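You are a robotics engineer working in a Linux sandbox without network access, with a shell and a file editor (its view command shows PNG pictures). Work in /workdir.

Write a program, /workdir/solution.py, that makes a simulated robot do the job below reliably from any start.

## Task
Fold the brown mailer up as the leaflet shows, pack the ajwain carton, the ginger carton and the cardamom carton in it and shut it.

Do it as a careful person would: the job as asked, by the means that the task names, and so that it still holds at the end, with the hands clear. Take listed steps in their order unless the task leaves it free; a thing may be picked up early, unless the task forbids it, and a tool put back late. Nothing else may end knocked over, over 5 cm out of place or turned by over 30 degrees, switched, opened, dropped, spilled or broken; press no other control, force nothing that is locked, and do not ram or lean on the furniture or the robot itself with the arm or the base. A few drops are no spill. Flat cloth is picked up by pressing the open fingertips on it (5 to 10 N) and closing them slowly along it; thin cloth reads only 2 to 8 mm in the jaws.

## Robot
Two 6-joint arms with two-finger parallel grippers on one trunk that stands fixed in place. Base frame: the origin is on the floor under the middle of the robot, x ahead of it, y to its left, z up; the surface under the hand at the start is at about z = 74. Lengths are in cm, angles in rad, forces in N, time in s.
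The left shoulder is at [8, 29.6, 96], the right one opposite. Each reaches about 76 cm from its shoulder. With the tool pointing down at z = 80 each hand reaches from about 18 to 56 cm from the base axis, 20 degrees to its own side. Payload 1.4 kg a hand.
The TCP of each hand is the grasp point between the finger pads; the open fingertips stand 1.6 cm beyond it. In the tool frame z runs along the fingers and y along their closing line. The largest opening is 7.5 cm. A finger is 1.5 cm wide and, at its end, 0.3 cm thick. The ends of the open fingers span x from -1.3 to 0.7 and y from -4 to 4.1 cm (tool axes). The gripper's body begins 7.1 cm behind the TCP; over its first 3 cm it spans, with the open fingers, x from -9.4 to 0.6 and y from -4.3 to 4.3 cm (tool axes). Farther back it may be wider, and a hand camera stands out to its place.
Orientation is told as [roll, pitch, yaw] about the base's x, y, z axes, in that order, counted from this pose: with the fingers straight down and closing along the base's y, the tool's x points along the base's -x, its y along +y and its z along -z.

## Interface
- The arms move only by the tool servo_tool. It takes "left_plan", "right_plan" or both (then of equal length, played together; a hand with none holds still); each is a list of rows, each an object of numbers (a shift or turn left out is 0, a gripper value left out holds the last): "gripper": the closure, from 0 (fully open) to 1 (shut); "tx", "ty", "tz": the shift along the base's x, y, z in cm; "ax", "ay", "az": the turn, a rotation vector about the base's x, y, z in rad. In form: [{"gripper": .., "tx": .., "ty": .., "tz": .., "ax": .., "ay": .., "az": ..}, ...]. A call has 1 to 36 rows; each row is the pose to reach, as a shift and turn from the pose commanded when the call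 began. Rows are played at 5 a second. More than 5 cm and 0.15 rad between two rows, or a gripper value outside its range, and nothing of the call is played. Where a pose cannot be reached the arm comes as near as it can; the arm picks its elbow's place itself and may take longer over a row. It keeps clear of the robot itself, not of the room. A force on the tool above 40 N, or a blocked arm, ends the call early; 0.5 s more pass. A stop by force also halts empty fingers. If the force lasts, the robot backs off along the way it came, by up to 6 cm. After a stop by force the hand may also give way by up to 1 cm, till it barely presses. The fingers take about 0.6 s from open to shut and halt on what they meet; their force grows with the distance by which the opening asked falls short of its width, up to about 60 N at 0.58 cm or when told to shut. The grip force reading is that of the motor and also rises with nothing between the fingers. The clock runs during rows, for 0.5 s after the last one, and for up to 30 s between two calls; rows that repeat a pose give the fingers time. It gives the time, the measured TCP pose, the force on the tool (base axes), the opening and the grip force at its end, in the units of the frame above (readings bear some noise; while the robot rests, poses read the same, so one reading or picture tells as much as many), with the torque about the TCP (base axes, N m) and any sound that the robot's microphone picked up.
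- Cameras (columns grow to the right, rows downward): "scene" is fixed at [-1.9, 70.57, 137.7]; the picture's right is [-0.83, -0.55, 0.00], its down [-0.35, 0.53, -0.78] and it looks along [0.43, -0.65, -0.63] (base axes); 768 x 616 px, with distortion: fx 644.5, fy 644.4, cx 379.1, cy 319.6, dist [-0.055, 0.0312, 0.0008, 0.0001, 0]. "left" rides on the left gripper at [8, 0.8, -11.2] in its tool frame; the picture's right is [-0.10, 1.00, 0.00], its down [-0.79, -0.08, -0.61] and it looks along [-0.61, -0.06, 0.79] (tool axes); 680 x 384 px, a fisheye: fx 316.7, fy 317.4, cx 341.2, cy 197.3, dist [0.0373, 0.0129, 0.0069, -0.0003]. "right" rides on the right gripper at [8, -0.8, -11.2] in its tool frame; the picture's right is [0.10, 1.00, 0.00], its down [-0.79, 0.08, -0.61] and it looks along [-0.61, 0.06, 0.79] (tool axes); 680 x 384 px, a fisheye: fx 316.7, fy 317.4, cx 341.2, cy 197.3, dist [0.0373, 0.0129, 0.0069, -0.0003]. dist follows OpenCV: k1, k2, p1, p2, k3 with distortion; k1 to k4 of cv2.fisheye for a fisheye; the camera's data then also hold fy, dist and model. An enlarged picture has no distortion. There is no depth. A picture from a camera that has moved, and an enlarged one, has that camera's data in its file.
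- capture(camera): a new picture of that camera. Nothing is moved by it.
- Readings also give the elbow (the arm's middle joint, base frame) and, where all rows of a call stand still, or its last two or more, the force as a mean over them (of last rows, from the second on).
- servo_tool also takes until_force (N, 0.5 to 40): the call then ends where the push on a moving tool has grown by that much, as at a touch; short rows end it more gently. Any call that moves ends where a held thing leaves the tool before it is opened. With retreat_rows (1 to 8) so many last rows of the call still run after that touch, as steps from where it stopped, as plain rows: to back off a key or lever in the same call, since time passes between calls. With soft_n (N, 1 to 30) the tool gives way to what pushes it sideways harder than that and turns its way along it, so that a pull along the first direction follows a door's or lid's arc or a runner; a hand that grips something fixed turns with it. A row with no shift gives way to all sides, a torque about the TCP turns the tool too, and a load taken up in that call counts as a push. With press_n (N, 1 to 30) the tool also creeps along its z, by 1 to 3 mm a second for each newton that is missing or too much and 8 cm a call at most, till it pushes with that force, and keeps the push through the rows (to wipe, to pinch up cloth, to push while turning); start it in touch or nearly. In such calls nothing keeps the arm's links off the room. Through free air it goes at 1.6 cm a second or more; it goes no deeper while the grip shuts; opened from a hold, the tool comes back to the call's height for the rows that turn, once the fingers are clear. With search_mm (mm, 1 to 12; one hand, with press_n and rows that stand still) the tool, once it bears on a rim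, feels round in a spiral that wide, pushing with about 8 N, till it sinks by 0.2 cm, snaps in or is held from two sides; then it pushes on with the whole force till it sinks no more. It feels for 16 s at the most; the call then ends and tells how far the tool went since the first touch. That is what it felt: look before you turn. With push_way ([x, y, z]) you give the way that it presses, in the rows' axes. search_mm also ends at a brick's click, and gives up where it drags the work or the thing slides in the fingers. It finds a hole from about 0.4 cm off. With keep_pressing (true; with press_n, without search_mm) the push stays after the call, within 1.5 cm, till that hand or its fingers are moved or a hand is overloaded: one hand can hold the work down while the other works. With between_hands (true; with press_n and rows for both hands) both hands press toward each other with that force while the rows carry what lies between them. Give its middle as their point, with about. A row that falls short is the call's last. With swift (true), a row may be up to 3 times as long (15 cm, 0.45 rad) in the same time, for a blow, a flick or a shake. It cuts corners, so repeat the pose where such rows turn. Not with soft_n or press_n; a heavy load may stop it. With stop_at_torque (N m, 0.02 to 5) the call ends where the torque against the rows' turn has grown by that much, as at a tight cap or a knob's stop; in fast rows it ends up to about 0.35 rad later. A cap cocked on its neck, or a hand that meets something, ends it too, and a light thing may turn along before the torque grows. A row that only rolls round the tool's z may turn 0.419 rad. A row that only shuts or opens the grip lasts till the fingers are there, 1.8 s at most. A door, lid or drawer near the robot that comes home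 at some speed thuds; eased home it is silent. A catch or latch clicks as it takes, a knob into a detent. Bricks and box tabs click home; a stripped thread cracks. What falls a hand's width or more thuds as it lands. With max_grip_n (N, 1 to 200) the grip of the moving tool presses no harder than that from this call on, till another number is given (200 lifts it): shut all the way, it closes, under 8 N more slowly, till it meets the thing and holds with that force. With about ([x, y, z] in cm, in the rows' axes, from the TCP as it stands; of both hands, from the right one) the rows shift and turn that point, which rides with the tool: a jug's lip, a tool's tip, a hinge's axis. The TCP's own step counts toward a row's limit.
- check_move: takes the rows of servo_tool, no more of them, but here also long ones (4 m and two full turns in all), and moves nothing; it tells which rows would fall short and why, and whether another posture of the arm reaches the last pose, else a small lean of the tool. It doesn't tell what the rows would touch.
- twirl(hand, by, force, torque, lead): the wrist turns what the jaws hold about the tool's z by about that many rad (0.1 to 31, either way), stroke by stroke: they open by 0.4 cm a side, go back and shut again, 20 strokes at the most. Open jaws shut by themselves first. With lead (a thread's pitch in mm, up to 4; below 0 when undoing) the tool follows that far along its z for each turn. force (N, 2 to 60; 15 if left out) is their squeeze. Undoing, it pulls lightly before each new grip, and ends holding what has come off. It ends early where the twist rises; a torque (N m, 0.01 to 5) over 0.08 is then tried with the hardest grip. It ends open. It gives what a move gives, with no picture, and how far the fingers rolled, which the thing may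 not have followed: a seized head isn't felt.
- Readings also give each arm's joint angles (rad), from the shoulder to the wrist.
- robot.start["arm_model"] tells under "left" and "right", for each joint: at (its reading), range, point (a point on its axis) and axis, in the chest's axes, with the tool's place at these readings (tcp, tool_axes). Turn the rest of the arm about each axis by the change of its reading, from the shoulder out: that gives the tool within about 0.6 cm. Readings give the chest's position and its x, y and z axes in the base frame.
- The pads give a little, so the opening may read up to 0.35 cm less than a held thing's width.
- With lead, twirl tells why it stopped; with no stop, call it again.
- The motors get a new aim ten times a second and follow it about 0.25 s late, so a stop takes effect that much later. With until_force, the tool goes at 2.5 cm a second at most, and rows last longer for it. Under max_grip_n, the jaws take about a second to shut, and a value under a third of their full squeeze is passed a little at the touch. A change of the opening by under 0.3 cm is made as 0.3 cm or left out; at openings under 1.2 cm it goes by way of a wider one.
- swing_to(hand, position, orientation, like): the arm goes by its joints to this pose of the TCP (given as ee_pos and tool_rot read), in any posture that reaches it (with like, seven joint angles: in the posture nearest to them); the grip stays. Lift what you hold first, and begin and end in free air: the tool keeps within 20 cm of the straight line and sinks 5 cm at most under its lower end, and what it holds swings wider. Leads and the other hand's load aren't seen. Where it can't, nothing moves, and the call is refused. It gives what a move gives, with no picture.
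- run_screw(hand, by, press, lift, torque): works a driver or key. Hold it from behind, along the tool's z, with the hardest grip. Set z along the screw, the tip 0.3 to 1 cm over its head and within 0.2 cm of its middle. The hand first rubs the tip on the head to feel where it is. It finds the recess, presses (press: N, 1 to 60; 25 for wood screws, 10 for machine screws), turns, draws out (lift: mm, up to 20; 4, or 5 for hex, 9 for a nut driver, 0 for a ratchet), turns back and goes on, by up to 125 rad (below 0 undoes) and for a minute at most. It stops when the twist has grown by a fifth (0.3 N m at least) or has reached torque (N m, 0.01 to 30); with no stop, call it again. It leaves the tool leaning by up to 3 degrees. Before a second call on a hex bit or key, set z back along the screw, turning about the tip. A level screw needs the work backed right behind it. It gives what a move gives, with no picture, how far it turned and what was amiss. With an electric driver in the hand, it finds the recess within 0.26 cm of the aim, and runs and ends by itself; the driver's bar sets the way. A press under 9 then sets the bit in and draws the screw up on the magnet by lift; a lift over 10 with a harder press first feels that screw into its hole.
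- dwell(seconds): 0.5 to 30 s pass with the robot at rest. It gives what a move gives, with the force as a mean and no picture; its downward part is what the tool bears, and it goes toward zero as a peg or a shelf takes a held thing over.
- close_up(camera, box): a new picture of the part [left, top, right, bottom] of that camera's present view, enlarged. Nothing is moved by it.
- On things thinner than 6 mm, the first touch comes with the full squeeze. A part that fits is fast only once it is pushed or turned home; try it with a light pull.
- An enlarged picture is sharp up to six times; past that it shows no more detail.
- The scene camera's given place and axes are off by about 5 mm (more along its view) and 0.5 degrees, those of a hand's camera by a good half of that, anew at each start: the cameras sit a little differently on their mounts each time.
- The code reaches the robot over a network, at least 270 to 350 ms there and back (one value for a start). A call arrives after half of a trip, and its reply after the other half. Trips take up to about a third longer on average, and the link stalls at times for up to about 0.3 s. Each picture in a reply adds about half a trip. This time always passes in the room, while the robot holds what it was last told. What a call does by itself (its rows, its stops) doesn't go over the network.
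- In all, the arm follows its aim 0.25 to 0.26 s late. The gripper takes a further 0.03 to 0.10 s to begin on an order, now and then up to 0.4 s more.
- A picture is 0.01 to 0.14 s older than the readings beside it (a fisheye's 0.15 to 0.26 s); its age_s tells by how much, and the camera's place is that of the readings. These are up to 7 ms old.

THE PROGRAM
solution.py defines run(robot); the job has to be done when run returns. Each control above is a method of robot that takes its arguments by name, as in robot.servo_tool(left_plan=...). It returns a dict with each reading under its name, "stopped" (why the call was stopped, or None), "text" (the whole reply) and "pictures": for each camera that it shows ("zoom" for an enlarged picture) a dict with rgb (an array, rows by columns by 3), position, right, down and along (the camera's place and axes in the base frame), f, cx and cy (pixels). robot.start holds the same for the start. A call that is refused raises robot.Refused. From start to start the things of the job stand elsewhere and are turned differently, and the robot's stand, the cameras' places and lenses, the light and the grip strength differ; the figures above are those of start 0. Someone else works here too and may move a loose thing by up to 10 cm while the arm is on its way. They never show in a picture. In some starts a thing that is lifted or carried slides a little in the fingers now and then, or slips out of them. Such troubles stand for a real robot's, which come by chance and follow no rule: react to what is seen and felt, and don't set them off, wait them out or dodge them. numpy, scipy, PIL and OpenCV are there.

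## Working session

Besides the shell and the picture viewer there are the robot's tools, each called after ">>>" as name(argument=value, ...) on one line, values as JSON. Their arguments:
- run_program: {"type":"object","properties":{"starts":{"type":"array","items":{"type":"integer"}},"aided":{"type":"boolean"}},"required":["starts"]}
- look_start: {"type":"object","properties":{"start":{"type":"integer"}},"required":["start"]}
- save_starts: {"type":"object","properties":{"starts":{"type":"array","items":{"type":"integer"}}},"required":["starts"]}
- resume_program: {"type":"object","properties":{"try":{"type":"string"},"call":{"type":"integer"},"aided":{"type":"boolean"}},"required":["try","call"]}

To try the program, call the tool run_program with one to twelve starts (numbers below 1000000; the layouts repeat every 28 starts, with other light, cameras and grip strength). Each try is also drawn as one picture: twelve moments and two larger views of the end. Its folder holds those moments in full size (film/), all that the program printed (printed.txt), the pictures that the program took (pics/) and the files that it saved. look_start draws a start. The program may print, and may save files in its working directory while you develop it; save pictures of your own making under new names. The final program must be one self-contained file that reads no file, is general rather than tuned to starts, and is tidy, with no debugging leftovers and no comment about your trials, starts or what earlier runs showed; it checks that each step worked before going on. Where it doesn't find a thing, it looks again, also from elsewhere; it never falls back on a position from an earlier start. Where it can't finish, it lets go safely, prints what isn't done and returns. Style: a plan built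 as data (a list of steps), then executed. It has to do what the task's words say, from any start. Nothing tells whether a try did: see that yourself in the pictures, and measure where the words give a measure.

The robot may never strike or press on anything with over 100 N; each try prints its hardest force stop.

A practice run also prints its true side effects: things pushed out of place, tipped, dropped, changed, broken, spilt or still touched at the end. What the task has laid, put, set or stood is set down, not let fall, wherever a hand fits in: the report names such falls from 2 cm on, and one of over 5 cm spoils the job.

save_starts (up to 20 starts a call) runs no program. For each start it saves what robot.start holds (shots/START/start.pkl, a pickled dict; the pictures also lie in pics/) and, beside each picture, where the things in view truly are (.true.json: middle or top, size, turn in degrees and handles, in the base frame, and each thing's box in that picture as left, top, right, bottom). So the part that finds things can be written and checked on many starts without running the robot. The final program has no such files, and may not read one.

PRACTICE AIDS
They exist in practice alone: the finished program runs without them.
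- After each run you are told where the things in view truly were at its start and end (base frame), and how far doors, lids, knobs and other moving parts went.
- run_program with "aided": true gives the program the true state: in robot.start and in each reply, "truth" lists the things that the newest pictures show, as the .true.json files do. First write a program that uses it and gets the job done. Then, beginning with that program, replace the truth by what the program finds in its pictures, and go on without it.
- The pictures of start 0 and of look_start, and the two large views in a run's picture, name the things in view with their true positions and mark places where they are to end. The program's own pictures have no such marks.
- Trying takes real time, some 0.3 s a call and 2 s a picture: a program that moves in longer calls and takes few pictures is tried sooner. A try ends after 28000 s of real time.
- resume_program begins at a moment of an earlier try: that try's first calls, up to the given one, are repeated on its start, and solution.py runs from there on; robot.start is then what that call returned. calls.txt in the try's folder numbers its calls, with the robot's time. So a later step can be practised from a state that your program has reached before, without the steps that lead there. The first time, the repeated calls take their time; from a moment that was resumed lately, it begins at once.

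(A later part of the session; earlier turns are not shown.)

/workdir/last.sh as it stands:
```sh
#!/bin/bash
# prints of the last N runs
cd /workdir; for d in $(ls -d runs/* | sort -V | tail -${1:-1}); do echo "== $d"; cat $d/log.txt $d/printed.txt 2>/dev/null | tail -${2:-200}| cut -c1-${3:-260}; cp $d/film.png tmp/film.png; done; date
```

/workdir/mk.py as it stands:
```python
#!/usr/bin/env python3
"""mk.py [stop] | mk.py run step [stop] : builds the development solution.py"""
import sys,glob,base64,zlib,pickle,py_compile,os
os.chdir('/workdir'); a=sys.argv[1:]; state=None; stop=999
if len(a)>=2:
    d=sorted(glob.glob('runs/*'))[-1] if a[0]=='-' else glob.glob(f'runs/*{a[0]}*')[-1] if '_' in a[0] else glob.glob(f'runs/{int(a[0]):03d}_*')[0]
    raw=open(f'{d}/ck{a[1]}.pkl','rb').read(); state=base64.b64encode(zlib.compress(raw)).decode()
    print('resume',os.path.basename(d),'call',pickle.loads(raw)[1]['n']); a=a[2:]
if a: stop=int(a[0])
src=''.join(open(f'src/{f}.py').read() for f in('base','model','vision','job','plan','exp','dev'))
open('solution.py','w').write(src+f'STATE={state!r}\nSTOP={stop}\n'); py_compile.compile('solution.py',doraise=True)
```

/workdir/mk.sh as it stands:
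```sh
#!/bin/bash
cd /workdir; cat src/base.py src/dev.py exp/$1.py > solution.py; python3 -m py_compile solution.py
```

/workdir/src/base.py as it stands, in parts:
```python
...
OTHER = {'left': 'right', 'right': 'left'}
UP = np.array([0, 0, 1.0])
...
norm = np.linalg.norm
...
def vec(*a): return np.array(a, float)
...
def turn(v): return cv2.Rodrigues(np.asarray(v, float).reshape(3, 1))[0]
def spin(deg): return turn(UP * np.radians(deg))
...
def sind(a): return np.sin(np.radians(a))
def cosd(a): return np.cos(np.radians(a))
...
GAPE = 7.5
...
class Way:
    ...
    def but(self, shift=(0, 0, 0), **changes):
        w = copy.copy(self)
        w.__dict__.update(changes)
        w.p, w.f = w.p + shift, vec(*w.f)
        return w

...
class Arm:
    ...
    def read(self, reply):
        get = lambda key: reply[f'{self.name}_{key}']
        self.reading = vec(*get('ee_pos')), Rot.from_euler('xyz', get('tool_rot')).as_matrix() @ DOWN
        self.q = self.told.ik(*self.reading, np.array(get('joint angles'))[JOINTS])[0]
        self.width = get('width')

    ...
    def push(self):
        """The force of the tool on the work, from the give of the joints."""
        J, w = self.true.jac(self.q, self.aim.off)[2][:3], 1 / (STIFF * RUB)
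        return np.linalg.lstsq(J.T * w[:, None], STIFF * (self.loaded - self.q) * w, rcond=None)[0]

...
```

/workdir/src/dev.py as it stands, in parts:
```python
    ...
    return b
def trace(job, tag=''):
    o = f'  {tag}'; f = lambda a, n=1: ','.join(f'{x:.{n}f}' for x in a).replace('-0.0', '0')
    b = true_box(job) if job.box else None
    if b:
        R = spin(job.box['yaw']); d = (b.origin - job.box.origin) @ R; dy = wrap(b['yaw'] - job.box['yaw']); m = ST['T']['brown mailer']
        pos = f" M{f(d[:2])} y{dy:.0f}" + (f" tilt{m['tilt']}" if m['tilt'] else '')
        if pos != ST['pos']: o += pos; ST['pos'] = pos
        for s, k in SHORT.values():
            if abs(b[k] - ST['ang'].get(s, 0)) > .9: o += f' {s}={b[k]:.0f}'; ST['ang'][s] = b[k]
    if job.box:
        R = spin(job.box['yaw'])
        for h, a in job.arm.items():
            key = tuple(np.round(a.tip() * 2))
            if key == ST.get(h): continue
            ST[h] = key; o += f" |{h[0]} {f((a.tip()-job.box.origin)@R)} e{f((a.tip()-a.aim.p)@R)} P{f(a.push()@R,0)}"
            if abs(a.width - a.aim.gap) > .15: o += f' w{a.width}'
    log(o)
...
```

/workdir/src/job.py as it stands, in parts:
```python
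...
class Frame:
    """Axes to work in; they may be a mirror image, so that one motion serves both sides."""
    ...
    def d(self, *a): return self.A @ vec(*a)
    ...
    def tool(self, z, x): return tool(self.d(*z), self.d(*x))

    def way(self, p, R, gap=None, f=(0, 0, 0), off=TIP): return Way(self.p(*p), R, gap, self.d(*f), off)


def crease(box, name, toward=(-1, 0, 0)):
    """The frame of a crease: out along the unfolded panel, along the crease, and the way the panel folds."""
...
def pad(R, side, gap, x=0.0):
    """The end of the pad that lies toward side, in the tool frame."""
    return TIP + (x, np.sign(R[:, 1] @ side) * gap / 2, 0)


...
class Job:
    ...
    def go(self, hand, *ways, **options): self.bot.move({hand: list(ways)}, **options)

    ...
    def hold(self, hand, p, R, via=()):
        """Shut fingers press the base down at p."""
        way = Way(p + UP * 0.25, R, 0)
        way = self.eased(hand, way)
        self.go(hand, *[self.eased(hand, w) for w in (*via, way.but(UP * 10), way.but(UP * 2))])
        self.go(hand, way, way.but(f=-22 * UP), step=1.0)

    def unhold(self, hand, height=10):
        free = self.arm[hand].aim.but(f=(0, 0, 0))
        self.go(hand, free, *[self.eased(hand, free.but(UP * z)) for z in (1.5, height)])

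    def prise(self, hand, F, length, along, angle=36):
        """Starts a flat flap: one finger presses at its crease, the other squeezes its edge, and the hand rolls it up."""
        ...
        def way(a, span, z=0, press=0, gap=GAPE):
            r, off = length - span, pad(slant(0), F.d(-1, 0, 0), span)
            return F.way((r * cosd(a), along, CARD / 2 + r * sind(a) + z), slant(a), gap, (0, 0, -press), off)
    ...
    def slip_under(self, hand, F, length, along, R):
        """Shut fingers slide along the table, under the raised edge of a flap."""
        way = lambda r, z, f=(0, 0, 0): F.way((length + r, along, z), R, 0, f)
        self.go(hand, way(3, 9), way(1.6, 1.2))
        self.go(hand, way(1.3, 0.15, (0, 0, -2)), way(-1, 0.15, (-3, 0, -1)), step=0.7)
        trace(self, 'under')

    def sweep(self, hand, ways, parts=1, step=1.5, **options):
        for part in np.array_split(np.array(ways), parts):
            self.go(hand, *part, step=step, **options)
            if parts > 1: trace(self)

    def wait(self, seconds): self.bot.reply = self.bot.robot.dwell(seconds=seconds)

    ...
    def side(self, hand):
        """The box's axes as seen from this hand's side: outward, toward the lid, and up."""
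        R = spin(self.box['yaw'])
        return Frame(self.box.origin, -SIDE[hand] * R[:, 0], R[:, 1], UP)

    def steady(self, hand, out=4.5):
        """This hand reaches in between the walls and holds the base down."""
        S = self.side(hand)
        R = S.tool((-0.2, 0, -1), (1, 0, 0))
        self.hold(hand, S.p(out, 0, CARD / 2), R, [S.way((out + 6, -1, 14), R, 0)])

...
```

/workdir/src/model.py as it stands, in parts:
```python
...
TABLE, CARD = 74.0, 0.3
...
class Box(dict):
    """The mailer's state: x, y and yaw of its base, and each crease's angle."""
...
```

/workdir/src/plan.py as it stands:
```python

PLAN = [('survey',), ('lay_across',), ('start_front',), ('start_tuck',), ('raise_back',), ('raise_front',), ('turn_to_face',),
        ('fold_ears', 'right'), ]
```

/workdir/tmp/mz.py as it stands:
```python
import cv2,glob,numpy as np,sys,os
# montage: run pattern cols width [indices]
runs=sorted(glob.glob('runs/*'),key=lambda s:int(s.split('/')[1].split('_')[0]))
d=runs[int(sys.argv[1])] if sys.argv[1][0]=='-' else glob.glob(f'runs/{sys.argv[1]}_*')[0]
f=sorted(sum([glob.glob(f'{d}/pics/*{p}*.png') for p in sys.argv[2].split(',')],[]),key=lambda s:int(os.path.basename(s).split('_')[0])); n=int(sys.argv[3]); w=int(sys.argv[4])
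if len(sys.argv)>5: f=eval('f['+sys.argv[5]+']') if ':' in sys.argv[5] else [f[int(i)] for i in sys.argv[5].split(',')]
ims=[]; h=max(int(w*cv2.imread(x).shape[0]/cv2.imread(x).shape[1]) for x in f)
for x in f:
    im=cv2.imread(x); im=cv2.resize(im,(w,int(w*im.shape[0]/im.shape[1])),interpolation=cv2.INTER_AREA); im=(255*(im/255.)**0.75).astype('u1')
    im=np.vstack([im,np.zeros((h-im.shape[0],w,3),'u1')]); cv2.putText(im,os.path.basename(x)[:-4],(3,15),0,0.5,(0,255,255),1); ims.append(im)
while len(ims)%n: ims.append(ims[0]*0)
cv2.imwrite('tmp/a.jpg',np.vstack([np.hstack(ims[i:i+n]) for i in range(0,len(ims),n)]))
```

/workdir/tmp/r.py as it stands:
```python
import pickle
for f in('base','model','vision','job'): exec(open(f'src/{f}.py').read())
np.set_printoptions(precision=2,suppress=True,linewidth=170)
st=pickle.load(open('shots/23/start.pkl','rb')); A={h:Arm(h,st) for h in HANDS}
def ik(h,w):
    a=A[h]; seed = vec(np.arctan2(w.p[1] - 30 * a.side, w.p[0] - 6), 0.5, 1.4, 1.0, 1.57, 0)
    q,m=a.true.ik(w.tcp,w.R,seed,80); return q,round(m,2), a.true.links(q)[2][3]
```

```bash
cd /workdir; python3 - <<'E'
s=open('src/job.py').read()
a=s.index("    def steady(self, hand")
s=s[:a]+'''    def steady(self, hand):
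        """This hand reaches in between the walls and holds the base down."""
        S = self.side(hand)
        R = S.tool((-0.2, 0, -1), (1, 0, 0))
        if self.arm[hand].aim.f[2] > -10: self.hold(hand, S.p(6, -0.3, CARD / 2), R, [S.way((12, -1, 14), R, 0)])

    def fold_ears(self, hand):
        S, holder = self.side(hand), OTHER[hand]
        R = S.tool((-1, 0, -0.8), (0, -0.1, 1))
        outside = lambda v, z=6: S.way((19, v, z), R, 0)
        if self.arm[hand].aim.f[2] < -10: self.unhold(hand)
        self.go(hand, outside(-6, 14))
        self.steady(holder)
        for wall in ('front', 'back'):
            F = crease(self.box, f'{hand} {wall} ear', UP)
            arc = lambda *knots: self.arc(F, 5.65 + 4, knots, lambda a: R, behind=0.55)
            start = arc((-25, 4.4, 0, 0), (0, 4.2, 0, 0))[0]
            self.go(hand, start.but(S.d(5, 0, 1)), start)
            self.sweep(hand, arc((-25, 4.4, 0, 0), (-4, 4.2, 0, 0), (15, 4.2, 1.7, 0), (160, 4.2, 1.7, 0)), 4)
            self.wait(6)
            self.sweep(hand, arc((160, 4.2, 1.7, 0), (120, 4.2, 0, 0), (70, 4.2, 0, 0)))
            self.go(hand, outside(0, 5))
            trace(self, wall)
        self.go(hand, outside(-3, 14))
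        self.look()

    def start_side(self, hand):
        S = self.side(hand)
        if self.arm[hand].aim.f[2] < -10: self.unhold(hand)
        self.go(hand, S.way((21, -3, 13), S.tool((0, 0, -1), (0, -1, 0)), GAPE))
        self.steady(OTHER[hand])
        self.prise(hand, crease(self.box, f'{hand} inner'), 7.15, 3)

    def roll_side(self, hand):
        S, F = self.side(hand), crease(self.box, f'{hand} outer')
        R = lambda tilt: S.tool((-sind(tilt), 0.3, -cosd(tilt)), (0, -1, 0))
        self.slip_under(hand, F, 15.1, 1, R(55))
        self.sweep(hand, self.arc(F, 1, [(2, 14.1, 0, 2), (14, 14, 1, 0), (40, 13.8, 1, 0), (100, 13.6, 1, 0)], lambda a: R(55)), 3, step=2.5)
        ways = []
        for angle, r, tilt, gap in ((115, 6.2, 50, 1), (140, 6, 28, 6.5), (165, 5.6, 15, 7.5), (190, 5.4, 10, 7.2),
                                    (215, 5.2, 5, 5.4), (240, 5.1, 0, 3.6), (258, 5.1, 0, 2.2)):
            Q = turn(vec(0, -np.radians(angle), 0))
            p = vec(9.5, -1, 7.45) + Q @ vec(r, 0, -0.5)
            ways.append(S.way(p, R(tilt), gap, Q @ vec(0, 0, 2.4 * (angle < 200)), pad(R(tilt), S.d(-1, 0, 0), gap)))
        self.sweep(hand, ways, 7)
        grip = S.way((9.5, -1, 2.4), R(0), 0)
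        self.go(hand, grip, hold=6, max_grip_n=25)
        trace(self, 'squeezed')
        self.go(hand, grip.but(gap=4), hold=2, max_grip_n=200)
        self.go(hand, grip.but(S.d(0, -2, 8), gap=4))
        self.look()
'''
open('src/job.py','w').write(s)
open('src/plan.py','w').write('''

PLAN = [('survey',), ('lay_across',), ('start_front',), ('start_tuck',), ('raise_back',), ('raise_front',), ('turn_to_face',),
        ('fold_ears', 'right'), ('fold_ears', 'left'), ('start_side', 'left'), ('roll_side', 'left')]
''')
E
./mk.py 45 7 9
```

```text
resume 045_start23 call 88
```

>>> resume_program(try="045_start23", call=88, aided=true)

```text
start 23: the program ran to its end; ended at 337 s after 42 calls; force stops 0; side effects: mailer is still touched; picture: runs/046_start23/film.png
truly, at the start (base frame, cm): brown mailer middle [43.7, -6.1, 74.1], turned -81.0 degrees; ajwain carton middle [53.4, 18.2, 74.8], turned 136.0 degrees; brown mailer inside top [44.1, -6.0, 74.3], turned -81.0 degrees; ginger carton middle [44.7, 37.7, 74.8], turned 56.0 degrees; cardamom carton middle [42.5, -41.9, 74.8], turned -119.0 degrees; brown mailer left front ear middle [32.7, 4.3, 74.1], turned to -0.0 degrees (shut 90.0, open 0.0); brown mailer left inner wall middle [40.3, 15.1, 74.1], turned to 0.0 degrees (shut 90.0, open 0.0); brown mailer left wall top middle [40.9, 11.2, 74.1], turned to 0.0 degrees (shut 90.0, open 0.0); brown mailer left outer wall middle [41.6, 7.3, 74.1], turned to -0.0 degrees (shut 90.0, open 0.0); brown mailer front wall middle [34.6, -7.6, 74.1], turned to 0.0 degrees (shut 90.0, open 0.0); brown mailer right front ear middle [36.6, -19.4, 74.1], turned to -0.0 degrees (shut 90.0, open 0.0); brown mailer right outer wall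 middle [45.9, -19.4, 74.1], turned to -0.0 degrees (shut 90.0, open 0.0); brown mailer left back ear middle [50.8, 7.3, 74.1], turned to 0.0 degrees (shut 90.0, open 0.0); brown mailer right wall top middle [46.6, -23.3, 74.1], turned to 0.0 degrees (shut 90.0, open 0.0); brown mailer right inner wall middle [47.2, -27.2, 74.1], turned to 0.0 degrees (shut 90.0, open 0.0); brown mailer back wall middle [52.9, -4.6, 74.1], turned to -0.0 degrees (shut 90.0, open 0.0)
truly, at the end (base frame, cm): brown mailer middle [43.2, 0.2, 74.1], turned -89.0 degrees; ajwain carton middle [50.6, 23.4, 74.8], turned 93.0 degrees; brown mailer inside top [43.6, 0.2, 74.3], turned -89.0 degrees; ginger carton middle [44.7, 37.7, 74.8], turned 56.0 degrees; cardamom carton middle [42.5, -41.9, 74.8], turned -119.0 degrees; brown mailer right outer wall middle [43.4, -13.3, 74.2], turned to 0.3 degrees (shut 90.0, open 0.0); brown mailer right front ear middle [37.3, -11.9, 77.6], turned to 5.6 degrees (shut 90.0, open 0.0); brown mailer front wall middle [36.9, 0.1, 77.7], turned to 79.3 degrees (shut 90.0, open 0.0); brown mailer right back ear middle [50.4, -11.8, 77.4], turned to 0.1 degrees (shut 90.0, open 0.0); brown mailer back wall middle [50.3, 0.3, 77.5], turned to 67.7 degrees (shut 90.0, open 0.0); brown mailer right wall top middle [43.5, -17.3, 74.2], turned to 1.0 degrees (shut 90.0, open 0.0); brown mailer left front ear middle [37.0, 12.1, 77.6], turned to 5.3 degrees (shut 90.0, open 0.0); brown mailer right inner wall middle [43.5, -21.2, 74.3], turned to 0.1 degrees (shut 90.0, open 0.0); brown mailer right lid wing middle [53.9, -11.1, 85.9], turned to 0.1 degrees (shut 90.0, open 0.0); brown mailer lid middle [53.8, 0.3, 86.0], turned to -0.9 degrees (shut 90.0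, open 0.0); brown mailer left inner wall middle [42.9, 21.6, 74.2], turned to 0.1 degrees (shut 90.0, open 0.0)
truly, parts that move: brown mailer left front ear turns from 90 (shut) to 0 (open) degrees: -0 at the start, -0 to 18.3 on the way, 5.3 at the end; brown mailer left inner wall turns from 90 (shut) to 0 (open) degrees: 0 at the start, 0 to 0.1 on the way, 0.1 at the end; brown mailer left wall top turns from 90 (shut) to 0 (open) degrees: 0 at the start, 0 to 1.2 on the way, 0.7 at the end; brown mailer left outer wall turns from 90 (shut) to 0 (open) degrees: -0 at the start, -1.7 to 0.8 on the way, -0 at the end; brown mailer front wall turns from 90 (shut) to 0 (open) degrees: 0 at the start, 0 to 101.6 on the way, 79.3 at the end; brown mailer right front ear turns from 90 (shut) to 0 (open) degrees: -0 at the start, -0 to 18.8 on the way, 5.6 at the end; brown mailer right outer wall turns from 90 (shut) to 0 (open) degrees: -0 at the start, -1.1 to 0.7 on the way, 0.3 at the end; brown mailer left back ear turns from 90 (shut) to 0 (open) degrees: 0 at the start, -0.5 to 0 on the way, -0.4 at the end
```

```bash
cd /workdir; ./last.sh 1 60; python3 tmp/mz.py -1 zoom 1 600
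```

```text
== runs/046_start23
[7] fold_ears ['right'] call 88 t=217
   F=87 rfe=10 |l -5.8,-0.4,0.3 e0.2,-0.1,-0.1 P-0,-0,-22 |r 13.7,-5.5,4.2 e0,0.3,0.0 P0,1,1
   M-0.2,0.3 y2 F=100 rfe=19 ro=-1 |l -5.9,-0.3,0.3 e0.1,0.0,-0.1 P-0,-0,-22 |r 11.6,-3.8,4.6 e0.1,-1.1,-0.1 P-4,4,-1
   M-0.4,0.6 y3 rt=1 |r 8.5,-4.5,4.4 e0.2,-2.1,-0.4 P-5,4,-2
   M-0.5,0.6 y4 F=96 rfe=15 ro=0 |r 5.7,-5.7,3.9 e0,-1.3,-0.6 P-1,1,-0
  front M-0.4,1.0 y6 F=79 rfe=6 |r 19.0,0.2,5.2 e0.0,0.2,0.2 P-0,0,-0
   M-0.5,1.1 y7 |r 13.7,5.9,3.7 e0,-0.7,-0.3 P-1,-1,0
   |r 11.2,3.3,5.1 e-0.4,-0.4,-0.1 P-1,1,0
   |r 8.1,3.3,5.6 e-0.2,-0.1,0.2 P-1,1,-1
   |r 5.8,6.1,4.9 e0.0,0.7,0.3 P-0,0,-0
  back |r 19.1,0,4.8 e0.1,0,-0.2 P-1,0,-1
  look {'x': 41.7, 'y': 0.4, 'yaw': -82.7}
  end M0.0,0.0 y0 |r 18.9,-6.5,13.9 e0.1,0,-0.1 P-1,0,-1
[8] fold_ears ['left'] call 108 t=272
   F=87 lfe=10 |l -13.6,-5.4,4.2 e0.1,0.5,0 P-1,0,1 |r 5.9,-0.3,0.5 e-0.1,0.0,0.1 P0,-0,-23
   M0.1,0.2 y-1 F=100 lfe=18 lo=-1 |l -11.5,-4.2,4.4 e0.0,-1.4,-0.3 P2,3,0
   M0.4,0.5 y-3 F=102 lt=1 |l -8.8,-4.4,4.4 e-0.5,-2.0,-0.4 P8,4,-3 |r 6.3,-0.1,0.5 e0.3,0.2,0.1 P-0,-1,-23
   F=97 lfe=16 lo=-0 |l -5.8,-5.8,4.0 e-0.1,-1.3,-0.5 P1,1,-0
  front M0.3,1.0 y-5 F=80 lfe=5 |l -19.1,0.2,4.9 e-0.1,0.2,-0.1 P0,-0,-0 |r 6.2,0.1,0.5 e0.2,0.4,0.1 P-0,-1,-22
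   M0.3,1.1 y-6 |l -13.4,6.7,4.4 e0.3,0.1,0.3 P-0,-1,0 |r 6.2,0.2,0.5 e0.2,0.5,0.1 P-0,-1,-22
   |l -11.1,3.3,5.2 e0.5,-0.4,-0.1 P-0,-0,-0
   |l -7.9,3.9,5.7 e0.4,0.4,0.3 P0,0,-1
   |l -5.8,6.2,4.6 e0,0.8,0.1 P-0,-0,-0
  back |l -19.1,0.1,4.6 e-0.1,0.1,-0.4 P-0,0,1
  look {'x': 42.8, 'y': 0.2, 'yaw': -88.7}
  end M0.0,0.0 y0 |l -18.8,-5.9,13.6 e0.0,0.2,-0.4 P-1,-1,1
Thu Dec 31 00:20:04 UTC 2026
```

```bash
cd /workdir; python3 - <<'E'
s=open('src/job.py').read()
s=s.replace("R = S.tool((-1, 0, -0.8), (0, -0.1, 1))","R = S.tool((-1, 0, -1), (0, -0.2, 1))")
s=s.replace("self.arc(F, 5.65 + 4, knots, lambda a: R, behind=0.55)","self.arc(F, 5.65 + 1.7, knots, lambda a: R, behind=0.55)")
s=s.replace("start = arc((-25, 4.4, 0, 0), (0, 4.2, 0, 0))[0]","start = arc((-28, 4.6, 0, 0), (0, 4.2, 0, 0))[0]")
s=s.replace("arc((-25, 4.4, 0, 0), (-4, 4.2, 0, 0), (15, 4.2, 1.7, 0), (160, 4.2, 1.7, 0))","arc((-28, 4.6, 0, 0), (-4, 4.3, 0, 0), (15, 4.3, 1.7, 0), (90, 4.4, 1.7, 0), (155, 4.3, 1.7, 0))")
s=s.replace("arc((160, 4.2, 1.7, 0), (120, 4.2, 0, 0), (70, 4.2, 0, 0))","arc((155, 4.3, 1.7, 0), (120, 4.4, 0, 0), (60, 4.6, 0, 0))")
s=s.replace("            self.go(hand, outside(0, 5))\n            trace(self, wall)","            self.go(hand, outside(0, 5))\n            trace(self, wall)\n            self.look()")
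s=s.replace("        self.go(hand, outside(-3, 14))\n        self.look()","        self.go(hand, outside(-3, 14))")
open('src/job.py','w').write(s)
E
cat > tmp/t2.py <<'E'
exec(open('tmp/r.py').read())
for X in (40,):
  box=Box(X,0,-90); R=spin(-90); S=Frame(box.origin,R[:,0],R[:,1],UP)
  for p,sk in (((13.5,-8.5,2),0.0),((6,-3.5,2),0),((13.5,9,2),-0.),((6,4,2),0.)):
    print(X,p,sk,[ (lambda r:f'{r[0][2:]} {r[1]}')(ik('right',S.way(p,S.tool((-1,sk,-t),(0,cam,1)),0))) for t,cam in ((1,0),(1,-.2))])
E
python3 tmp/t2.py; ./mk.py 45 7 9
```

```text
40 (13.5, -8.5, 2) 0.0 ['[2.44 0.05 0.79 1.61] 0.0', '[2.39 0.08 0.79 1.34] 0.0']
40 (6, -3.5, 2) 0 ['[ 2.24 -0.06  0.82  1.93] 0.0', '[ 2.19 -0.02  0.82  1.65] 0.0']
40 (13.5, 9, 2) -0.0 ['[1.55 0.58 0.79 1.59] 0.0', '[1.48 0.62 0.79 1.32] 0.0']
40 (6, 4, 2) 0.0 ['[1.87 0.21 0.81 1.87] 0.0', '[1.81 0.25 0.81 1.59] 0.0']
resume 045_start23 call 88
```

>>> resume_program(try="045_start23", call=88, aided=true)

```text
start 23: the program ran to its end; ended at 228 s after 5 calls; force stops 1, the hardest at 40 N; side effects: mailer is still touched; picture: runs/047_start23/film.png
truly, at the start (base frame, cm): brown mailer middle [43.7, -6.1, 74.1], turned -81.0 degrees; ajwain carton middle [53.4, 18.2, 74.8], turned 136.0 degrees; brown mailer inside top [44.1, -6.0, 74.3], turned -81.0 degrees; ginger carton middle [44.7, 37.7, 74.8], turned 56.0 degrees; cardamom carton middle [42.5, -41.9, 74.8], turned -119.0 degrees; brown mailer left front ear middle [32.7, 4.3, 74.1], turned to -0.0 degrees (shut 90.0, open 0.0); brown mailer left inner wall middle [40.3, 15.1, 74.1], turned to 0.0 degrees (shut 90.0, open 0.0); brown mailer left wall top middle [40.9, 11.2, 74.1], turned to 0.0 degrees (shut 90.0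, open 0.0); brown mailer left outer wall middle [41.6, 7.3, 74.1], turned to -0.0 degrees (shut 90.0, open 0.0); brown mailer front wall middle [34.6, -7.6, 74.1], turned to 0.0 degrees (shut 90.0, open 0.0); brown mailer right front ear middle [36.6, -19.4, 74.1], turned to -0.0 degrees (shut 90.0, open 0.0); brown mailer right outer wall middle [45.9, -19.4, 74.1], turned to -0.0 degrees (shut 90.0, open 0.0); brown mailer left back ear middle [50.8, 7.3, 74.1], turned to 0.0 degrees (shut 90.0, open 0.0); brown mailer right wall top middle [46.6, -23.3, 74.1], turned to 0.0 degrees (shut 90.0, open 0.0); brown mailer right inner wall middle [47.2, -27.2, 74.1], turned to 0.0 degrees (shut 90.0, open 0.0); brown mailer back wall middle [52.9, -4.6, 74.1], turned to -0.0 degrees (shut 90.0, open 0.0)
truly, at the end (base frame, cm): brown mailer middle [41.0, -0.1, 74.1], turned -90.0 degrees; brown mailer inside top [41.4, -0.1, 74.3], turned -90.0 degrees; ginger carton middle [44.7, 37.7, 74.8], turned 56.0 degrees; cardamom carton middle [42.5, -41.9, 74.8], turned -119.0 degrees; brown mailer right front ear middle [34.8, -12.1, 77.6], turned to 0.0 degrees (shut 90.0, open 0.0); brown mailer left outer wall middle [40.9, 13.4, 74.2], turned to 0.0 degrees (shut 90.0, open 0.0); brown mailer left front ear middle [34.6, 11.9, 77.6], turned to 0.0 degrees (shut 90.0, open 0.0); brown mailer right wall top middle [41.1, -17.6, 74.2], turned to 0.1 degrees (shut 90.0, open 0.0); brown mailer front wall middle [34.7, -0.1, 77.7], turned to 79.3 degrees (shut 90.0, open 0.0); brown mailer right outer wall middle [41.1, -13.6, 74.2], turned to 0.3 degrees (shut 90.0, open 0.0); brown mailer left back ear middle [48.0, 12.0, 77.4], turned to -0.5 degrees (shut 90.0, open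 0.0); brown mailer back wall middle [48.1, 0.0, 77.5], turned to 67.6 degrees (shut 90.0, open 0.0); brown mailer right inner wall middle [41.1, -21.5, 74.2], turned to 0.1 degrees (shut 90.0, open 0.0); brown mailer left wall top middle [40.9, 17.4, 74.2], turned to -0.0 degrees (shut 90.0, open 0.0); brown mailer left inner wall middle [40.9, 21.3, 74.2], turned to 0.0 degrees (shut 90.0, open 0.0); brown mailer left lid wing middle [51.5, 11.4, 85.9], turned to 0.1 degrees (shut 90.0, open 0.0)
truly, parts that move: brown mailer left front ear turns from 90 (shut) to 0 (open) degrees: -0 at the start, -0 to -0 on the way, 0 at the end; brown mailer left inner wall turns from 90 (shut) to 0 (open) degrees: 0 at the start, 0 to 0 on the way, 0 at the end; brown mailer left wall top turns from 90 (shut) to 0 (open) degrees: 0 at the start, 0 to 0 on the way, -0 at the end; brown mailer left outer wall turns from 90 (shut) to 0 (open) degrees: -0 at the start, -0 to -0 on the way, 0 at the end; brown mailer front wall turns from 90 (shut) to 0 (open) degrees: 0 at the start, 0 to 79.4 on the way, 79.3 at the end; brown mailer right front ear turns from 90 (shut) to 0 (open) degrees: -0 at the start, -0 to -0 on the way, 0 at the end; brown mailer right outer wall turns from 90 (shut) to 0 (open) degrees: -0 at the start, -0 to 0.3 on the way, 0.3 at the end; brown mailer left back ear turns from 90 (shut) to 0 (open) degrees: 0 at the start, -0.5 to 0 on the way, -0.5 at the end
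```

```bash
cd /workdir; ./last.sh 1 60; python3 tmp/mz.py -1 zoom 1 600
```

```text
== runs/047_start23
[7] fold_ears ['right'] call 88 t=217
FAIL Trouble('a move ended early: stopped in row 5 (right hand): the force on the tool passed its limit at 40 N (the readings are from after the stop); the commanded pose is now the measured one')
  fail |l -5.7,0.0,0.8 e0.3,0.3,0.4 P0,-0,-24 |r 15.1,-8.2,1.6 e0.0,0.0,0.0 P0,0,0
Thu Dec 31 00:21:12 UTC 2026
```

```bash
cd /workdir; python3 - <<'E'
s=open('src/job.py').read()
s=s.replace("R = S.tool((-1, 0, -1), (0, -0.2, 1))","R = S.tool((-1, 0, -1.15), (0, -0.1, 1))")
s=s.replace("arc = lambda *knots: self.arc(F, 5.65 + 1.7, knots, lambda a: R, behind=0.55)","arc = lambda *knots: [w.but(UP * (TABLE + 2.1 - w.p[2])) for w in self.arc(F, 5.65 + 2, knots, lambda a: R, behind=0.55)]")
open('src/job.py','w').write(s)
E
sed -i 's/((1,0),(1,-.2))/((1.15,-.1),)/' tmp/t2.py; python3 tmp/t2.py; ./mk.py 45 7 9
```

```text
40 (13.5, -8.5, 2) 0.0 ['[2.42 0.08 0.86 1.49] 0.0']
40 (6, -3.5, 2) 0 ['[2.2  0.02 0.89 1.78] 0.0']
40 (13.5, 9, 2) -0.0 ['[1.52 0.61 0.86 1.46] 0.0']
40 (6, 4, 2) 0.0 ['[1.82 0.28 0.88 1.72] 0.0']
resume 045_start23 call 88
```

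>>> resume_program(try="045_start23", call=88, aided=true)

```text
start 23: the program ran to its end; ended at 336 s after 42 calls; force stops 0; side effects: mailer is still touched; picture: runs/048_start23/film.png
truly, at the start (base frame, cm): brown mailer middle [43.7, -6.1, 74.1], turned -81.0 degrees; ajwain carton middle [53.4, 18.2, 74.8], turned 136.0 degrees; brown mailer inside top [44.1, -6.0, 74.3], turned -81.0 degrees; ginger carton middle [44.7, 37.7, 74.8], turned 56.0 degrees; cardamom carton middle [42.5, -41.9, 74.8], turned -119.0 degrees; brown mailer left front ear middle [32.7, 4.3, 74.1], turned to -0.0 degrees (shut 90.0, open 0.0); brown mailer left inner wall middle [40.3, 15.1, 74.1], turned to 0.0 degrees (shut 90.0, open 0.0); brown mailer left wall top middle [40.9, 11.2, 74.1], turned to 0.0 degrees (shut 90.0, open 0.0); brown mailer left outer wall middle [41.6, 7.3, 74.1], turned to -0.0 degrees (shut 90.0, open 0.0); brown mailer front wall middle [34.6, -7.6, 74.1], turned to 0.0 degrees (shut 90.0, open 0.0); brown mailer right front ear middle [36.6, -19.4, 74.1], turned to -0.0 degrees (shut 90.0, open 0.0); brown mailer right outer wall middle [45.9, -19.4, 74.1], turned to -0.0 degrees (shut 90.0, open 0.0); brown mailer left back ear middle [50.8, 7.3, 74.1], turned to 0.0 degrees (shut 90.0, open 0.0); brown mailer right wall top middle [46.6, -23.3, 74.1], turned to 0.0 degrees (shut 90.0, open 0.0); brown mailer right inner wall middle [47.2, -27.2, 74.1], turned to 0.0 degrees (shut 90.0, open 0.0); brown mailer back wall middle [52.9, -4.6, 74.1], turned to -0.0 degrees (shut 90.0, open 0.0)
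truly, at the end (base frame, cm): brown mailer middle [41.0, -0.1, 74.1], turned -90.0 degrees; ajwain carton middle [49.2, 26.8, 74.8], turned 83.0 degrees; brown mailer inside top [41.4, -0.1, 74.3], turned -90.0 degrees; ginger carton middle [44.7, 37.7, 74.8], turned 56.0 degrees; cardamom carton middle [42.5, -41.9, 74.8], turned -119.0 degrees; brown mailer right front ear middle [36.6, -9.4, 78.3], turned to 94.7 degrees (shut 90.0, open 0.0); brown mailer right back ear middle [45.8, -9.4, 78.4], turned to 93.8 degrees (shut 90.0, open 0.0); brown mailer right outer wall middle [41.1, -13.6, 74.2], turned to 0.2 degrees (shut 90.0, open 0.0); brown mailer front wall middle [34.1, -0.1, 77.6], turned to 70.5 degrees (shut 90.0, open 0.0); brown mailer back wall middle [48.1, 0.0, 77.5], turned to 65.8 degrees (shut 90.0, open 0.0); brown mailer right wall top middle [41.1, -17.6, 74.2], turned to 0.1 degrees (shut 90.0, open 0.0); brown mailer right inner wall middle [41.1, -21.5, 74.2], turned to 0.1 degrees (shut 90.0, open 0.0); brown mailer left front ear middle [36.5, 9.1, 78.3], turned to 97.2 degrees (shut 90.0, open 0.0); brown mailer left inner wall middle [40.8, 21.3, 74.2], turned to 0.0 degrees (shut 90.0, open 0.0); brown mailer left wall top middle [40.9, 17.4, 74.2], turned to -0.0 degrees (shut 90.0, open 0.0); brown mailer right lid wing middle [52.0, -11.4, 85.7], turned to 0.1 degrees (shut 90.0, open 0.0)
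truly, parts that move: brown mailer left front ear turns from 90 (shut) to 0 (open) degrees: -0 at the start, -0 to 164.2 on the way, 97.2 at the end; brown mailer left inner wall turns from 90 (shut) to 0 (open) degrees: 0 at the start, 0 to 0 on the way, 0 at the end; brown mailer left wall top turns from 90 (shut) to 0 (open) degrees: 0 at the start, 0 to 0 on the way, -0 at the end; brown mailer left outer wall turns from 90 (shut) to 0 (open) degrees: -0 at the start, -0 to 0.1 on the way, 0 at the end; brown mailer front wall turns from 90 (shut) to 0 (open) degrees: 0 at the start, 0 to 89.4 on the way, 70.5 at the end; brown mailer right front ear turns from 90 (shut) to 0 (open) degrees: -0 at the start, -0 to 160.2 on the way, 94.7 at the end; brown mailer right outer wall turns from 90 (shut) to 0 (open) degrees: -0 at the start, -0 to 0.3 on the way, 0.2 at the end; brown mailer left back ear turns from 90 (shut) to 0 (open) degrees: 0 at the start, -0.5 to 160.8 on the way, 95.2 at the end
```

```bash
cd /workdir; ./last.sh 1 60; python3 tmp/mz.py -1 zoom 1 600
```

```text
== runs/048_start23
[7] fold_ears ['right'] call 88 t=217
   F=83 rfe=12 |l -5.9,-0.3,0.4 e0.1,0,0 P-0,-0,-22 |r 13.9,-5.7,2.2 e0.1,0.2,0.1 P-1,2,-1
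   F=89 rfe=60 |r 12.1,-2.7,2.1 e0,-0.2,0.0 P-2,2,-0
   F=76 rfe=117 |r 8.2,-2.0,2.0 e-0.2,-0.2,-0.1 P-1,-1,-0
   F=70 rfe=160 |r 5.9,-4.4,1.8 e0.1,-0.6,-0.3 P-0,-1,0
  front rfe=95 |r 19.2,0,4.9 e0.2,0,-0.1 P-1,1,-1
  look {'x': 40.6, 'y': -0.1, 'yaw': -89.7}
   B=80 rbe=11 |r 13.7,6.3,1.9 e-0.1,0,-0.2 P0,-1,1
   B=80 rbe=55 |r 12.2,3.5,2.1 e0.0,0.3,0 P-2,-1,-0
   B=72 rbe=118 |r 8.3,2.5,2.1 e-0.1,0.1,0 P-2,1,-0
   B=66 rbe=158 |r 6.1,4.5,2.1 e0.2,0.3,0 P-2,2,-1
  back rbe=94 |r 19.0,-0.2,4.9 e0,-0.2,-0.1 P-0,0,0
  look {'x': 40.6, 'y': -0.1, 'yaw': -89.7}
  end |r 19.1,-3.0,13.8 e0.1,0.0,-0.2 P-1,0,-0
[8] fold_ears ['left'] call 108 t=272
   F=83 lfe=11 |l -13.9,-5.9,2.1 e-0.1,0.4,0 P1,1,-0 |r 5.9,-0.3,0.5 e-0.1,0.0,0.1 P0,-0,-22
   F=89 lfe=60 |l -12.1,-3.1,2.1 e0.0,-0.1,0 P2,1,-0
   F=75 lfe=121 |l -8.2,-2.4,2.1 e0.2,-0.1,0 P1,-1,-0
   F=70 lfe=164 |l -5.9,-4.7,1.6 e-0.1,-0.5,-0.5 P1,-1,-1
  front lfe=97 |l -19.1,0.2,4.8 e-0.1,0.2,-0.2 P1,-0,-0
  look {'x': 40.6, 'y': -0.1, 'yaw': -89.7}
   B=76 lbe=7 |l -13.6,7.2,2.7 e0.2,0.8,0.6 P-0,-2,0
   B=80 lbe=54 |l -12.2,4.0,2.4 e0,0.7,0.3 P2,-1,-1
   B=71 lbe=124 |l -8.1,2.8,2.1 e0.3,0.3,0.0 P1,0,-0
   B=66 lbe=160 |l -5.9,4.5,1.9 e-0.1,0.2,-0.2 P0,1,0
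  back lbe=95 |l -19.0,-0.1,4.7 e0,-0.1,-0.3 P-0,-1,1
  look {'x': 40.6, 'y': -0.1, 'yaw': -89.7}
  end |l -19.0,-3.0,13.7 e0,0.0,-0.3 P0,-0,0
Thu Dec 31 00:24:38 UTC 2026
```

```bash
cd /workdir; ./mk.py 48 9
```

```text
resume 048_start23 call 129
```

>>> resume_program(try="048_start23", call=129, aided=true)

```text
start 23: the program ran to its end; ended at 382 s after 24 calls; force stops 0; side effects: mailer is still touched; mailer left inner is still touched; picture: runs/049_start23/film.png
truly, at the start (base frame, cm): brown mailer middle [43.7, -6.1, 74.1], turned -81.0 degrees; ajwain carton middle [53.4, 18.2, 74.8], turned 136.0 degrees; brown mailer inside top [44.1, -6.0, 74.3], turned -81.0 degrees; ginger carton middle [44.7, 37.7, 74.8], turned 56.0 degrees; cardamom carton middle [42.5, -41.9, 74.8], turned -119.0 degrees; brown mailer left front ear middle [32.7, 4.3, 74.1], turned to -0.0 degrees (shut 90.0, open 0.0); brown mailer left inner wall middle [40.3, 15.1, 74.1], turned to 0.0 degrees (shut 90.0, open 0.0); brown mailer left wall top middle [40.9, 11.2, 74.1], turned to 0.0 degrees (shut 90.0, open 0.0); brown mailer left outer wall middle [41.6, 7.3, 74.1], turned to -0.0 degrees (shut 90.0, open 0.0); brown mailer front wall middle [34.6, -7.6, 74.1], turned to 0.0 degrees (shut 90.0, open 0.0); brown mailer right front ear middle [36.6, -19.4, 74.1], turned to -0.0 degrees (shut 90.0, open 0.0); brown mailer right outer wall middle [45.9, -19.4, 74.1], turned to -0.0 degrees (shut 90.0, open 0.0); brown mailer left back ear middle [50.8, 7.3, 74.1], turned to 0.0 degrees (shut 90.0, open 0.0); brown mailer right wall top middle [46.6, -23.3, 74.1], turned to 0.0 degrees (shut 90.0, open 0.0); brown mailer right inner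 wall middle [47.2, -27.2, 74.1], turned to 0.0 degrees (shut 90.0, open 0.0); brown mailer back wall middle [52.9, -4.6, 74.1], turned to -0.0 degrees (shut 90.0, open 0.0)
truly, at the end (base frame, cm): brown mailer middle [41.0, -0.1, 74.1], turned -90.0 degrees; ajwain carton middle [49.2, 26.8, 74.8], turned 83.0 degrees; brown mailer inside top [41.4, -0.1, 74.3], turned -90.0 degrees; cardamom carton middle [42.5, -41.9, 74.8], turned -119.0 degrees; brown mailer left inner wall middle [40.9, 9.8, 82.8], turned to 77.4 degrees (shut 90.0, open 0.0); brown mailer right front ear middle [36.6, -9.4, 78.3], turned to 94.7 degrees (shut 90.0, open 0.0); brown mailer right back ear middle [45.9, -9.4, 78.4], turned to 93.8 degrees (shut 90.0, open 0.0); brown mailer left wall top middle [40.9, 13.0, 81.1], turned to 15.1 degrees (shut 90.0, open 0.0); brown mailer right outer wall middle [41.1, -13.6, 74.2], turned to 0.2 degrees (shut 90.0, open 0.0); brown mailer left front ear middle [36.4, 9.4, 78.3], turned to 88.2 degrees (shut 90.0, open 0.0); brown mailer left outer wall middle [40.9, 11.4, 77.4], turned to 63.9 degrees (shut 90.0, open 0.0); brown mailer front wall middle [34.1, -0.1, 77.6], turned to 69.9 degrees (shut 90.0, open 0.0); brown mailer back wall middle [48.2, 0.0, 77.5], turned to 65.8 degrees (shut 90.0, open 0.0); brown mailer left back ear middle [45.7, 9.5, 78.4], turned to 89.5 degrees (shut 90.0, open 0.0); brown mailer right wall top middle [41.1, -17.6, 74.2], turned to 0.1 degrees (shut 90.0, open 0.0); brown mailer left lid wing middle [51.9, 11.4, 85.7], turned to 0.1 degrees (shut 90.0, open 0.0)
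truly, parts that move: brown mailer left front ear turns from 90 (shut) to 0 (open) degrees: -0 at the start, -0 to 164.2 on the way, 88.2 at the end; brown mailer left inner wall turns from 90 (shut) to 0 (open) degrees: 0 at the start, 0 to 122.9 on the way, 77.4 at the end; brown mailer left wall top turns from 90 (shut) to 0 (open) degrees: 0 at the start, -0.7 to 32 on the way, 15.1 at the end; brown mailer left outer wall turns from 90 (shut) to 0 (open) degrees: -0 at the start, -0 to 95.2 on the way, 63.9 at the end; brown mailer front wall turns from 90 (shut) to 0 (open) degrees: 0 at the start, 0 to 89.4 on the way, 69.9 at the end; brown mailer right front ear turns from 90 (shut) to 0 (open) degrees: -0 at the start, -0 to 160.2 on the way, 94.7 at the end; brown mailer right outer wall turns from 90 (shut) to 0 (open) degrees: -0 at the start, -0 to 0.3 on the way, 0.2 at the end; brown mailer left back ear turns from 90 (shut) to 0 (open) degrees: 0 at the start, -0.5 to 160.8 on the way, 89.5 at the end
```

```bash
cd /workdir; ./last.sh 1 60; python3 tmp/mz.py -1 zoom 1 600
```

```text
== runs/049_start23
[9] start_side ['left'] call 129 t=335
  pinched 7.29 |l -18.8,-2.8,0.2 e0,0.2,-0.1 P-0,-0,-19 w7.29
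  prised li=36 |l -18.0,-3.1,0.4 e-0.3,-0.1,0.2 P0,0,-21 w7.03
  end li=13 |l -17.5,-3.0,10.1 e0.1,0.0,-0.2 P-0,0,1
[10] roll_side ['left'] call 137 t=355
  under lt=1 li=16 |l -23.6,-1.3,0.1 e0.4,-0.3,-0.2 P1,-0,0
   lo=14 lt=6 li=24 |l -22.3,-1.1,6.1 e0.0,-0.1,-0.1 P1,1,0
   lo=48 lt=8 li=27 |l -16.5,-0.9,12.3 e-0.1,0.1,0.1 P2,0,-1
   lo=85 |l -7.7,-1.0,13.7 e0.1,0,0.1 P1,0,-1
   lo=90 li=26 |l -6.9,-1.2,13.4 e0.5,-0.2,0.1 P1,0,-1
   lfe=103 lbe=100 lo=94 lt=13 li=36 |l -4.6,-1.1,11.9 e0.6,-0.1,0.2 P0,-0,-2
   lfe=105 lbe=102 lo=95 lt=15 li=57 |l -3.7,-1.0,9.6 e0.5,0,0.2 P0,1,-3
   lfe=104 lbe=101 li=59
   lfe=100 lbe=98 lo=93 lt=10 li=110 |l -4.5,-0.8,5.1 e0.5,0.2,0.3 P-0,1,-2
   lfe=93 lbe=92 lo=91 lt=15 li=123 |l -6.3,-0.9,4.7 e0.3,0.1,1.4 P1,2,-8
   lfe=90 lbe=90 lo=90 lt=26 li=121 |l -7.7,-0.7,4.6 e0.3,0.3,2.1 P2,3,-11 w2.74
  squeezed lt=32 li=117 |l -8.8,-0.7,4.6 e0.7,0.3,2.2 P1,4,-12 w2.71
  look {'x': 40.6, 'y': -0.1, 'yaw': -89.7}
  end lfe=88 lo=64 lt=15 li=78 |l -9.7,-2.9,10.3 e-0.2,0.1,-0.1 P0,-0,1
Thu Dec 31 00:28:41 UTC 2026
```

```bash
cd /workdir; tail -12 runs/049_start23/calls.txt | cut -c1-250; ls runs/049_start23/film; python3 - <<'E'
import cv2,glob,numpy as np
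f=sorted(glob.glob('runs/049_start23/film/*.png'))
print(cv2.imread(f[0]).shape)
ims=[cv2.imread(f[i])[100:500,250:750] for i in (8,9,10,11)]
cv2.imwrite('tmp/a.jpg',np.vstack([np.hstack(ims[:2]),np.hstack(ims[2:])]))
E
```

```text
142 366.1 s servo_tool
143 367.7 s servo_tool
144 369.3 s servo_tool
145 370.5 s servo_tool
146 372.2 s servo_tool
147 373.4 s servo_tool
148 375.0 s servo_tool
149 376.5 s servo_tool
150 378.7 s servo_tool
151 380.3 s servo_tool
152 381.7 s servo_tool
153 382.1 s close_up
00_215s.png
01_227s.png
02_243s.png
03_256s.png
04_270s.png
05_287s.png
06_287s.png
07_307s.png
08_329s.png
09_350s.png
10_369s.png
11_382s.png
(400, 640, 3)
```

View /workdir/tmp/a.jpg

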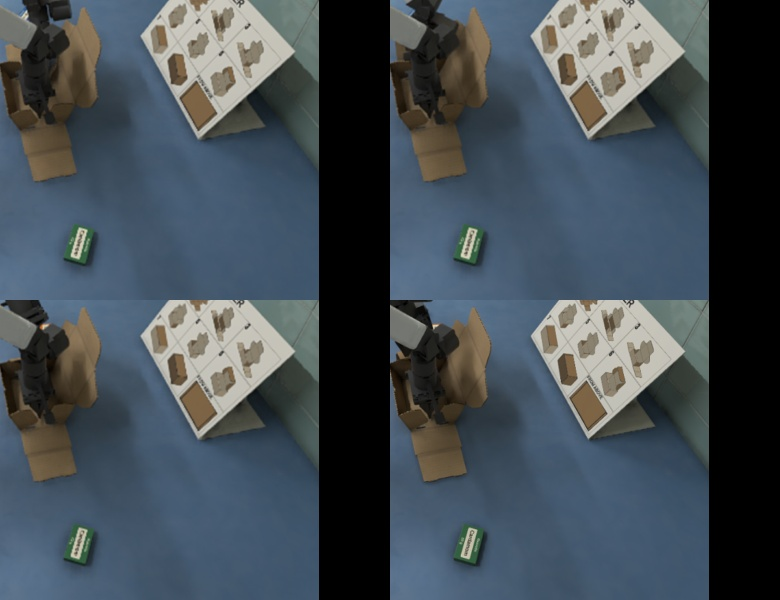

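```bash
cd /workdir; python3 - <<'E'
s=open('src/dev.py').read()
s=s.replace("def trace(job, tag=''):","def peek(job, *cams):\n    for c in cams: job.bot.robot.capture(camera=c)\ndef trace(job, tag=''):")
s=s.replace("            if abs(a.width - a.aim.gap)","            if norm(a.push()) > 7 and a.aim.f[2] > -5: o += f\" raw{f(-vec(*job.bot.reply[h + '_contact_force'])@R,0)}\"\n            if abs(a.width - a.aim.gap)")
open('src/dev.py','w').write(s)
s=open('src/job.py').read()
s=s.replace("        self.sweep(hand, ways, 7)\n","        self.sweep(hand, ways[:4], 1)\n        for w in ways[4:]: self.sweep(hand, [w]); trace(self); peek(self, hand)\n        peek(self, OTHER[hand])\n")
open('src/job.py','w').write(s)
E
./mk.py 49 10
```

```text
resume 049_start23 call 137
```

>>> resume_program(try="049_start23", call=137, aided=true)

```text
start 23: the program ran to its end; ended at 382 s after 17 calls; force stops 0; side effects: mailer is still touched; mailer left inner is still touched; picture: runs/050_start23/film.png
truly, at the start (base frame, cm): brown mailer middle [43.7, -6.1, 74.1], turned -81.0 degrees; ajwain carton middle [53.4, 18.2, 74.8], turned 136.0 degrees; brown mailer inside top [44.1, -6.0, 74.3], turned -81.0 degrees; ginger carton middle [44.7, 37.7, 74.8], turned 56.0 degrees; cardamom carton middle [42.5, -41.9, 74.8], turned -119.0 degrees; brown mailer left front ear middle [32.7, 4.3, 74.1], turned to -0.0 degrees (shut 90.0, open 0.0); brown mailer left inner wall middle [40.3, 15.1, 74.1], turned to 0.0 degrees (shut 90.0, open 0.0); brown mailer left wall top middle [40.9, 11.2, 74.1], turned to 0.0 degrees (shut 90.0, open 0.0); brown mailer left outer wall middle [41.6, 7.3, 74.1], turned to -0.0 degrees (shut 90.0, open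 0.0); brown mailer front wall middle [34.6, -7.6, 74.1], turned to 0.0 degrees (shut 90.0, open 0.0); brown mailer right front ear middle [36.6, -19.4, 74.1], turned to -0.0 degrees (shut 90.0, open 0.0); brown mailer right outer wall middle [45.9, -19.4, 74.1], turned to -0.0 degrees (shut 90.0, open 0.0); brown mailer left back ear middle [50.8, 7.3, 74.1], turned to 0.0 degrees (shut 90.0, open 0.0); brown mailer right wall top middle [46.6, -23.3, 74.1], turned to 0.0 degrees (shut 90.0, open 0.0); brown mailer right inner wall middle [47.2, -27.2, 74.1], turned to 0.0 degrees (shut 90.0, open 0.0); brown mailer back wall middle [52.9, -4.6, 74.1], turned to -0.0 degrees (shut 90.0, open 0.0)
truly, at the end (base frame, cm): brown mailer middle [41.0, -0.1, 74.1], turned -90.0 degrees; ajwain carton middle [49.2, 26.8, 74.8], turned 83.0 degrees; brown mailer inside top [41.4, -0.1, 74.3], turned -90.0 degrees; ginger carton middle [44.7, 37.7, 74.8], turned 56.0 degrees; cardamom carton middle [42.5, -41.9, 74.8], turned -119.0 degrees; brown mailer left inner wall middle [40.9, 9.9, 82.7], turned to 76.9 degrees (shut 90.0, open 0.0); brown mailer right front ear middle [36.6, -9.4, 78.3], turned to 94.7 degrees (shut 90.0, open 0.0); brown mailer right back ear middle [45.8, -9.4, 78.4], turned to 93.8 degrees (shut 90.0, open 0.0); brown mailer left wall top middle [40.9, 13.2, 81.0], turned to 17.9 degrees (shut 90.0, open 0.0); brown mailer right outer wall middle [41.1, -13.6, 74.2], turned to 0.2 degrees (shut 90.0, open 0.0); brown mailer left front ear middle [36.5, 9.4, 78.3], turned to 88.2 degrees (shut 90.0, open 0.0); brown mailer left outer wall middle [40.9, 11.4, 77.4], turned to 62.5 degrees (shut 90.0, open 0.0); brown mailer front wall middle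 [34.1, -0.1, 77.6], turned to 70.1 degrees (shut 90.0, open 0.0); brown mailer back wall middle [48.1, 0.0, 77.5], turned to 66.0 degrees (shut 90.0, open 0.0); brown mailer left back ear middle [45.7, 9.5, 78.4], turned to 89.5 degrees (shut 90.0, open 0.0); brown mailer right wall top middle [41.1, -17.6, 74.2], turned to 0.1 degrees (shut 90.0, open 0.0)
truly, parts that move: brown mailer left front ear turns from 90 (shut) to 0 (open) degrees: -0 at the start, -0 to 104.1 on the way, 88.2 at the end; brown mailer left inner wall turns from 90 (shut) to 0 (open) degrees: 0 at the start, 0 to 122.2 on the way, 76.9 at the end; brown mailer left wall top turns from 90 (shut) to 0 (open) degrees: 0 at the start, -0.7 to 35.8 on the way, 17.9 at the end; brown mailer left outer wall turns from 90 (shut) to 0 (open) degrees: -0 at the start, -0 to 94.8 on the way, 62.5 at the end; brown mailer front wall turns from 90 (shut) to 0 (open) degrees: 0 at the start, 0 to 70.5 on the way, 70.1 at the end; brown mailer right front ear turns from 90 (shut) to 0 (open) degrees: -0 at the start, -0 to 94.7 on the way, 94.7 at the end; brown mailer right outer wall turns from 90 (shut) to 0 (open) degrees: -0 at the start, -0 to 0.2 on the way, 0.2 at the end; brown mailer left back ear turns from 90 (shut) to 0 (open) degrees: 0 at the start, 0 to 101.4 on the way, 89.5 at the end
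```

```bash
cd /workdir; ./last.sh 1 8; python3 tmp/mz.py -1 left,right 2 680 -4:
```

```text
== runs/050_start23
   lo=49 lt=8 li=26 |l -16.5,-0.9,12.3 e-0.1,0.1,0.1 P2,1,-1
   lo=86 |l -7.8,-1.1,13.6 e0.0,-0.1,0.0 P2,0,-1
   lo=92 lt=12 li=110 |l -4.5,-1.0,5.0 e0.5,0.0,0.2 P-0,1,-1
   lfe=90 lbe=90 lo=90 lt=20 li=122 |l -6.3,-0.8,4.1 e0.2,0.2,0.8 P1,2,-5
   lt=30 li=120 |l -7.6,-0.7,4.1 e0.4,0.3,1.6 P1,2,-8 raw0,-0,-11 w2.87
  squeezed lt=36 li=115 |l -8.8,-0.6,4.1 e0.7,0.4,1.7 P1,3,-9 raw-2,1,-12 w2.81
  look {'x': 40.6, 'y': -0.1, 'yaw': -89.7}
  end lfe=88 lo=62 lt=18 li=77 |l -9.6,-2.9,10.3 e-0.1,0.1,-0.1 P0,0,-0
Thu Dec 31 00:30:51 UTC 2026
```

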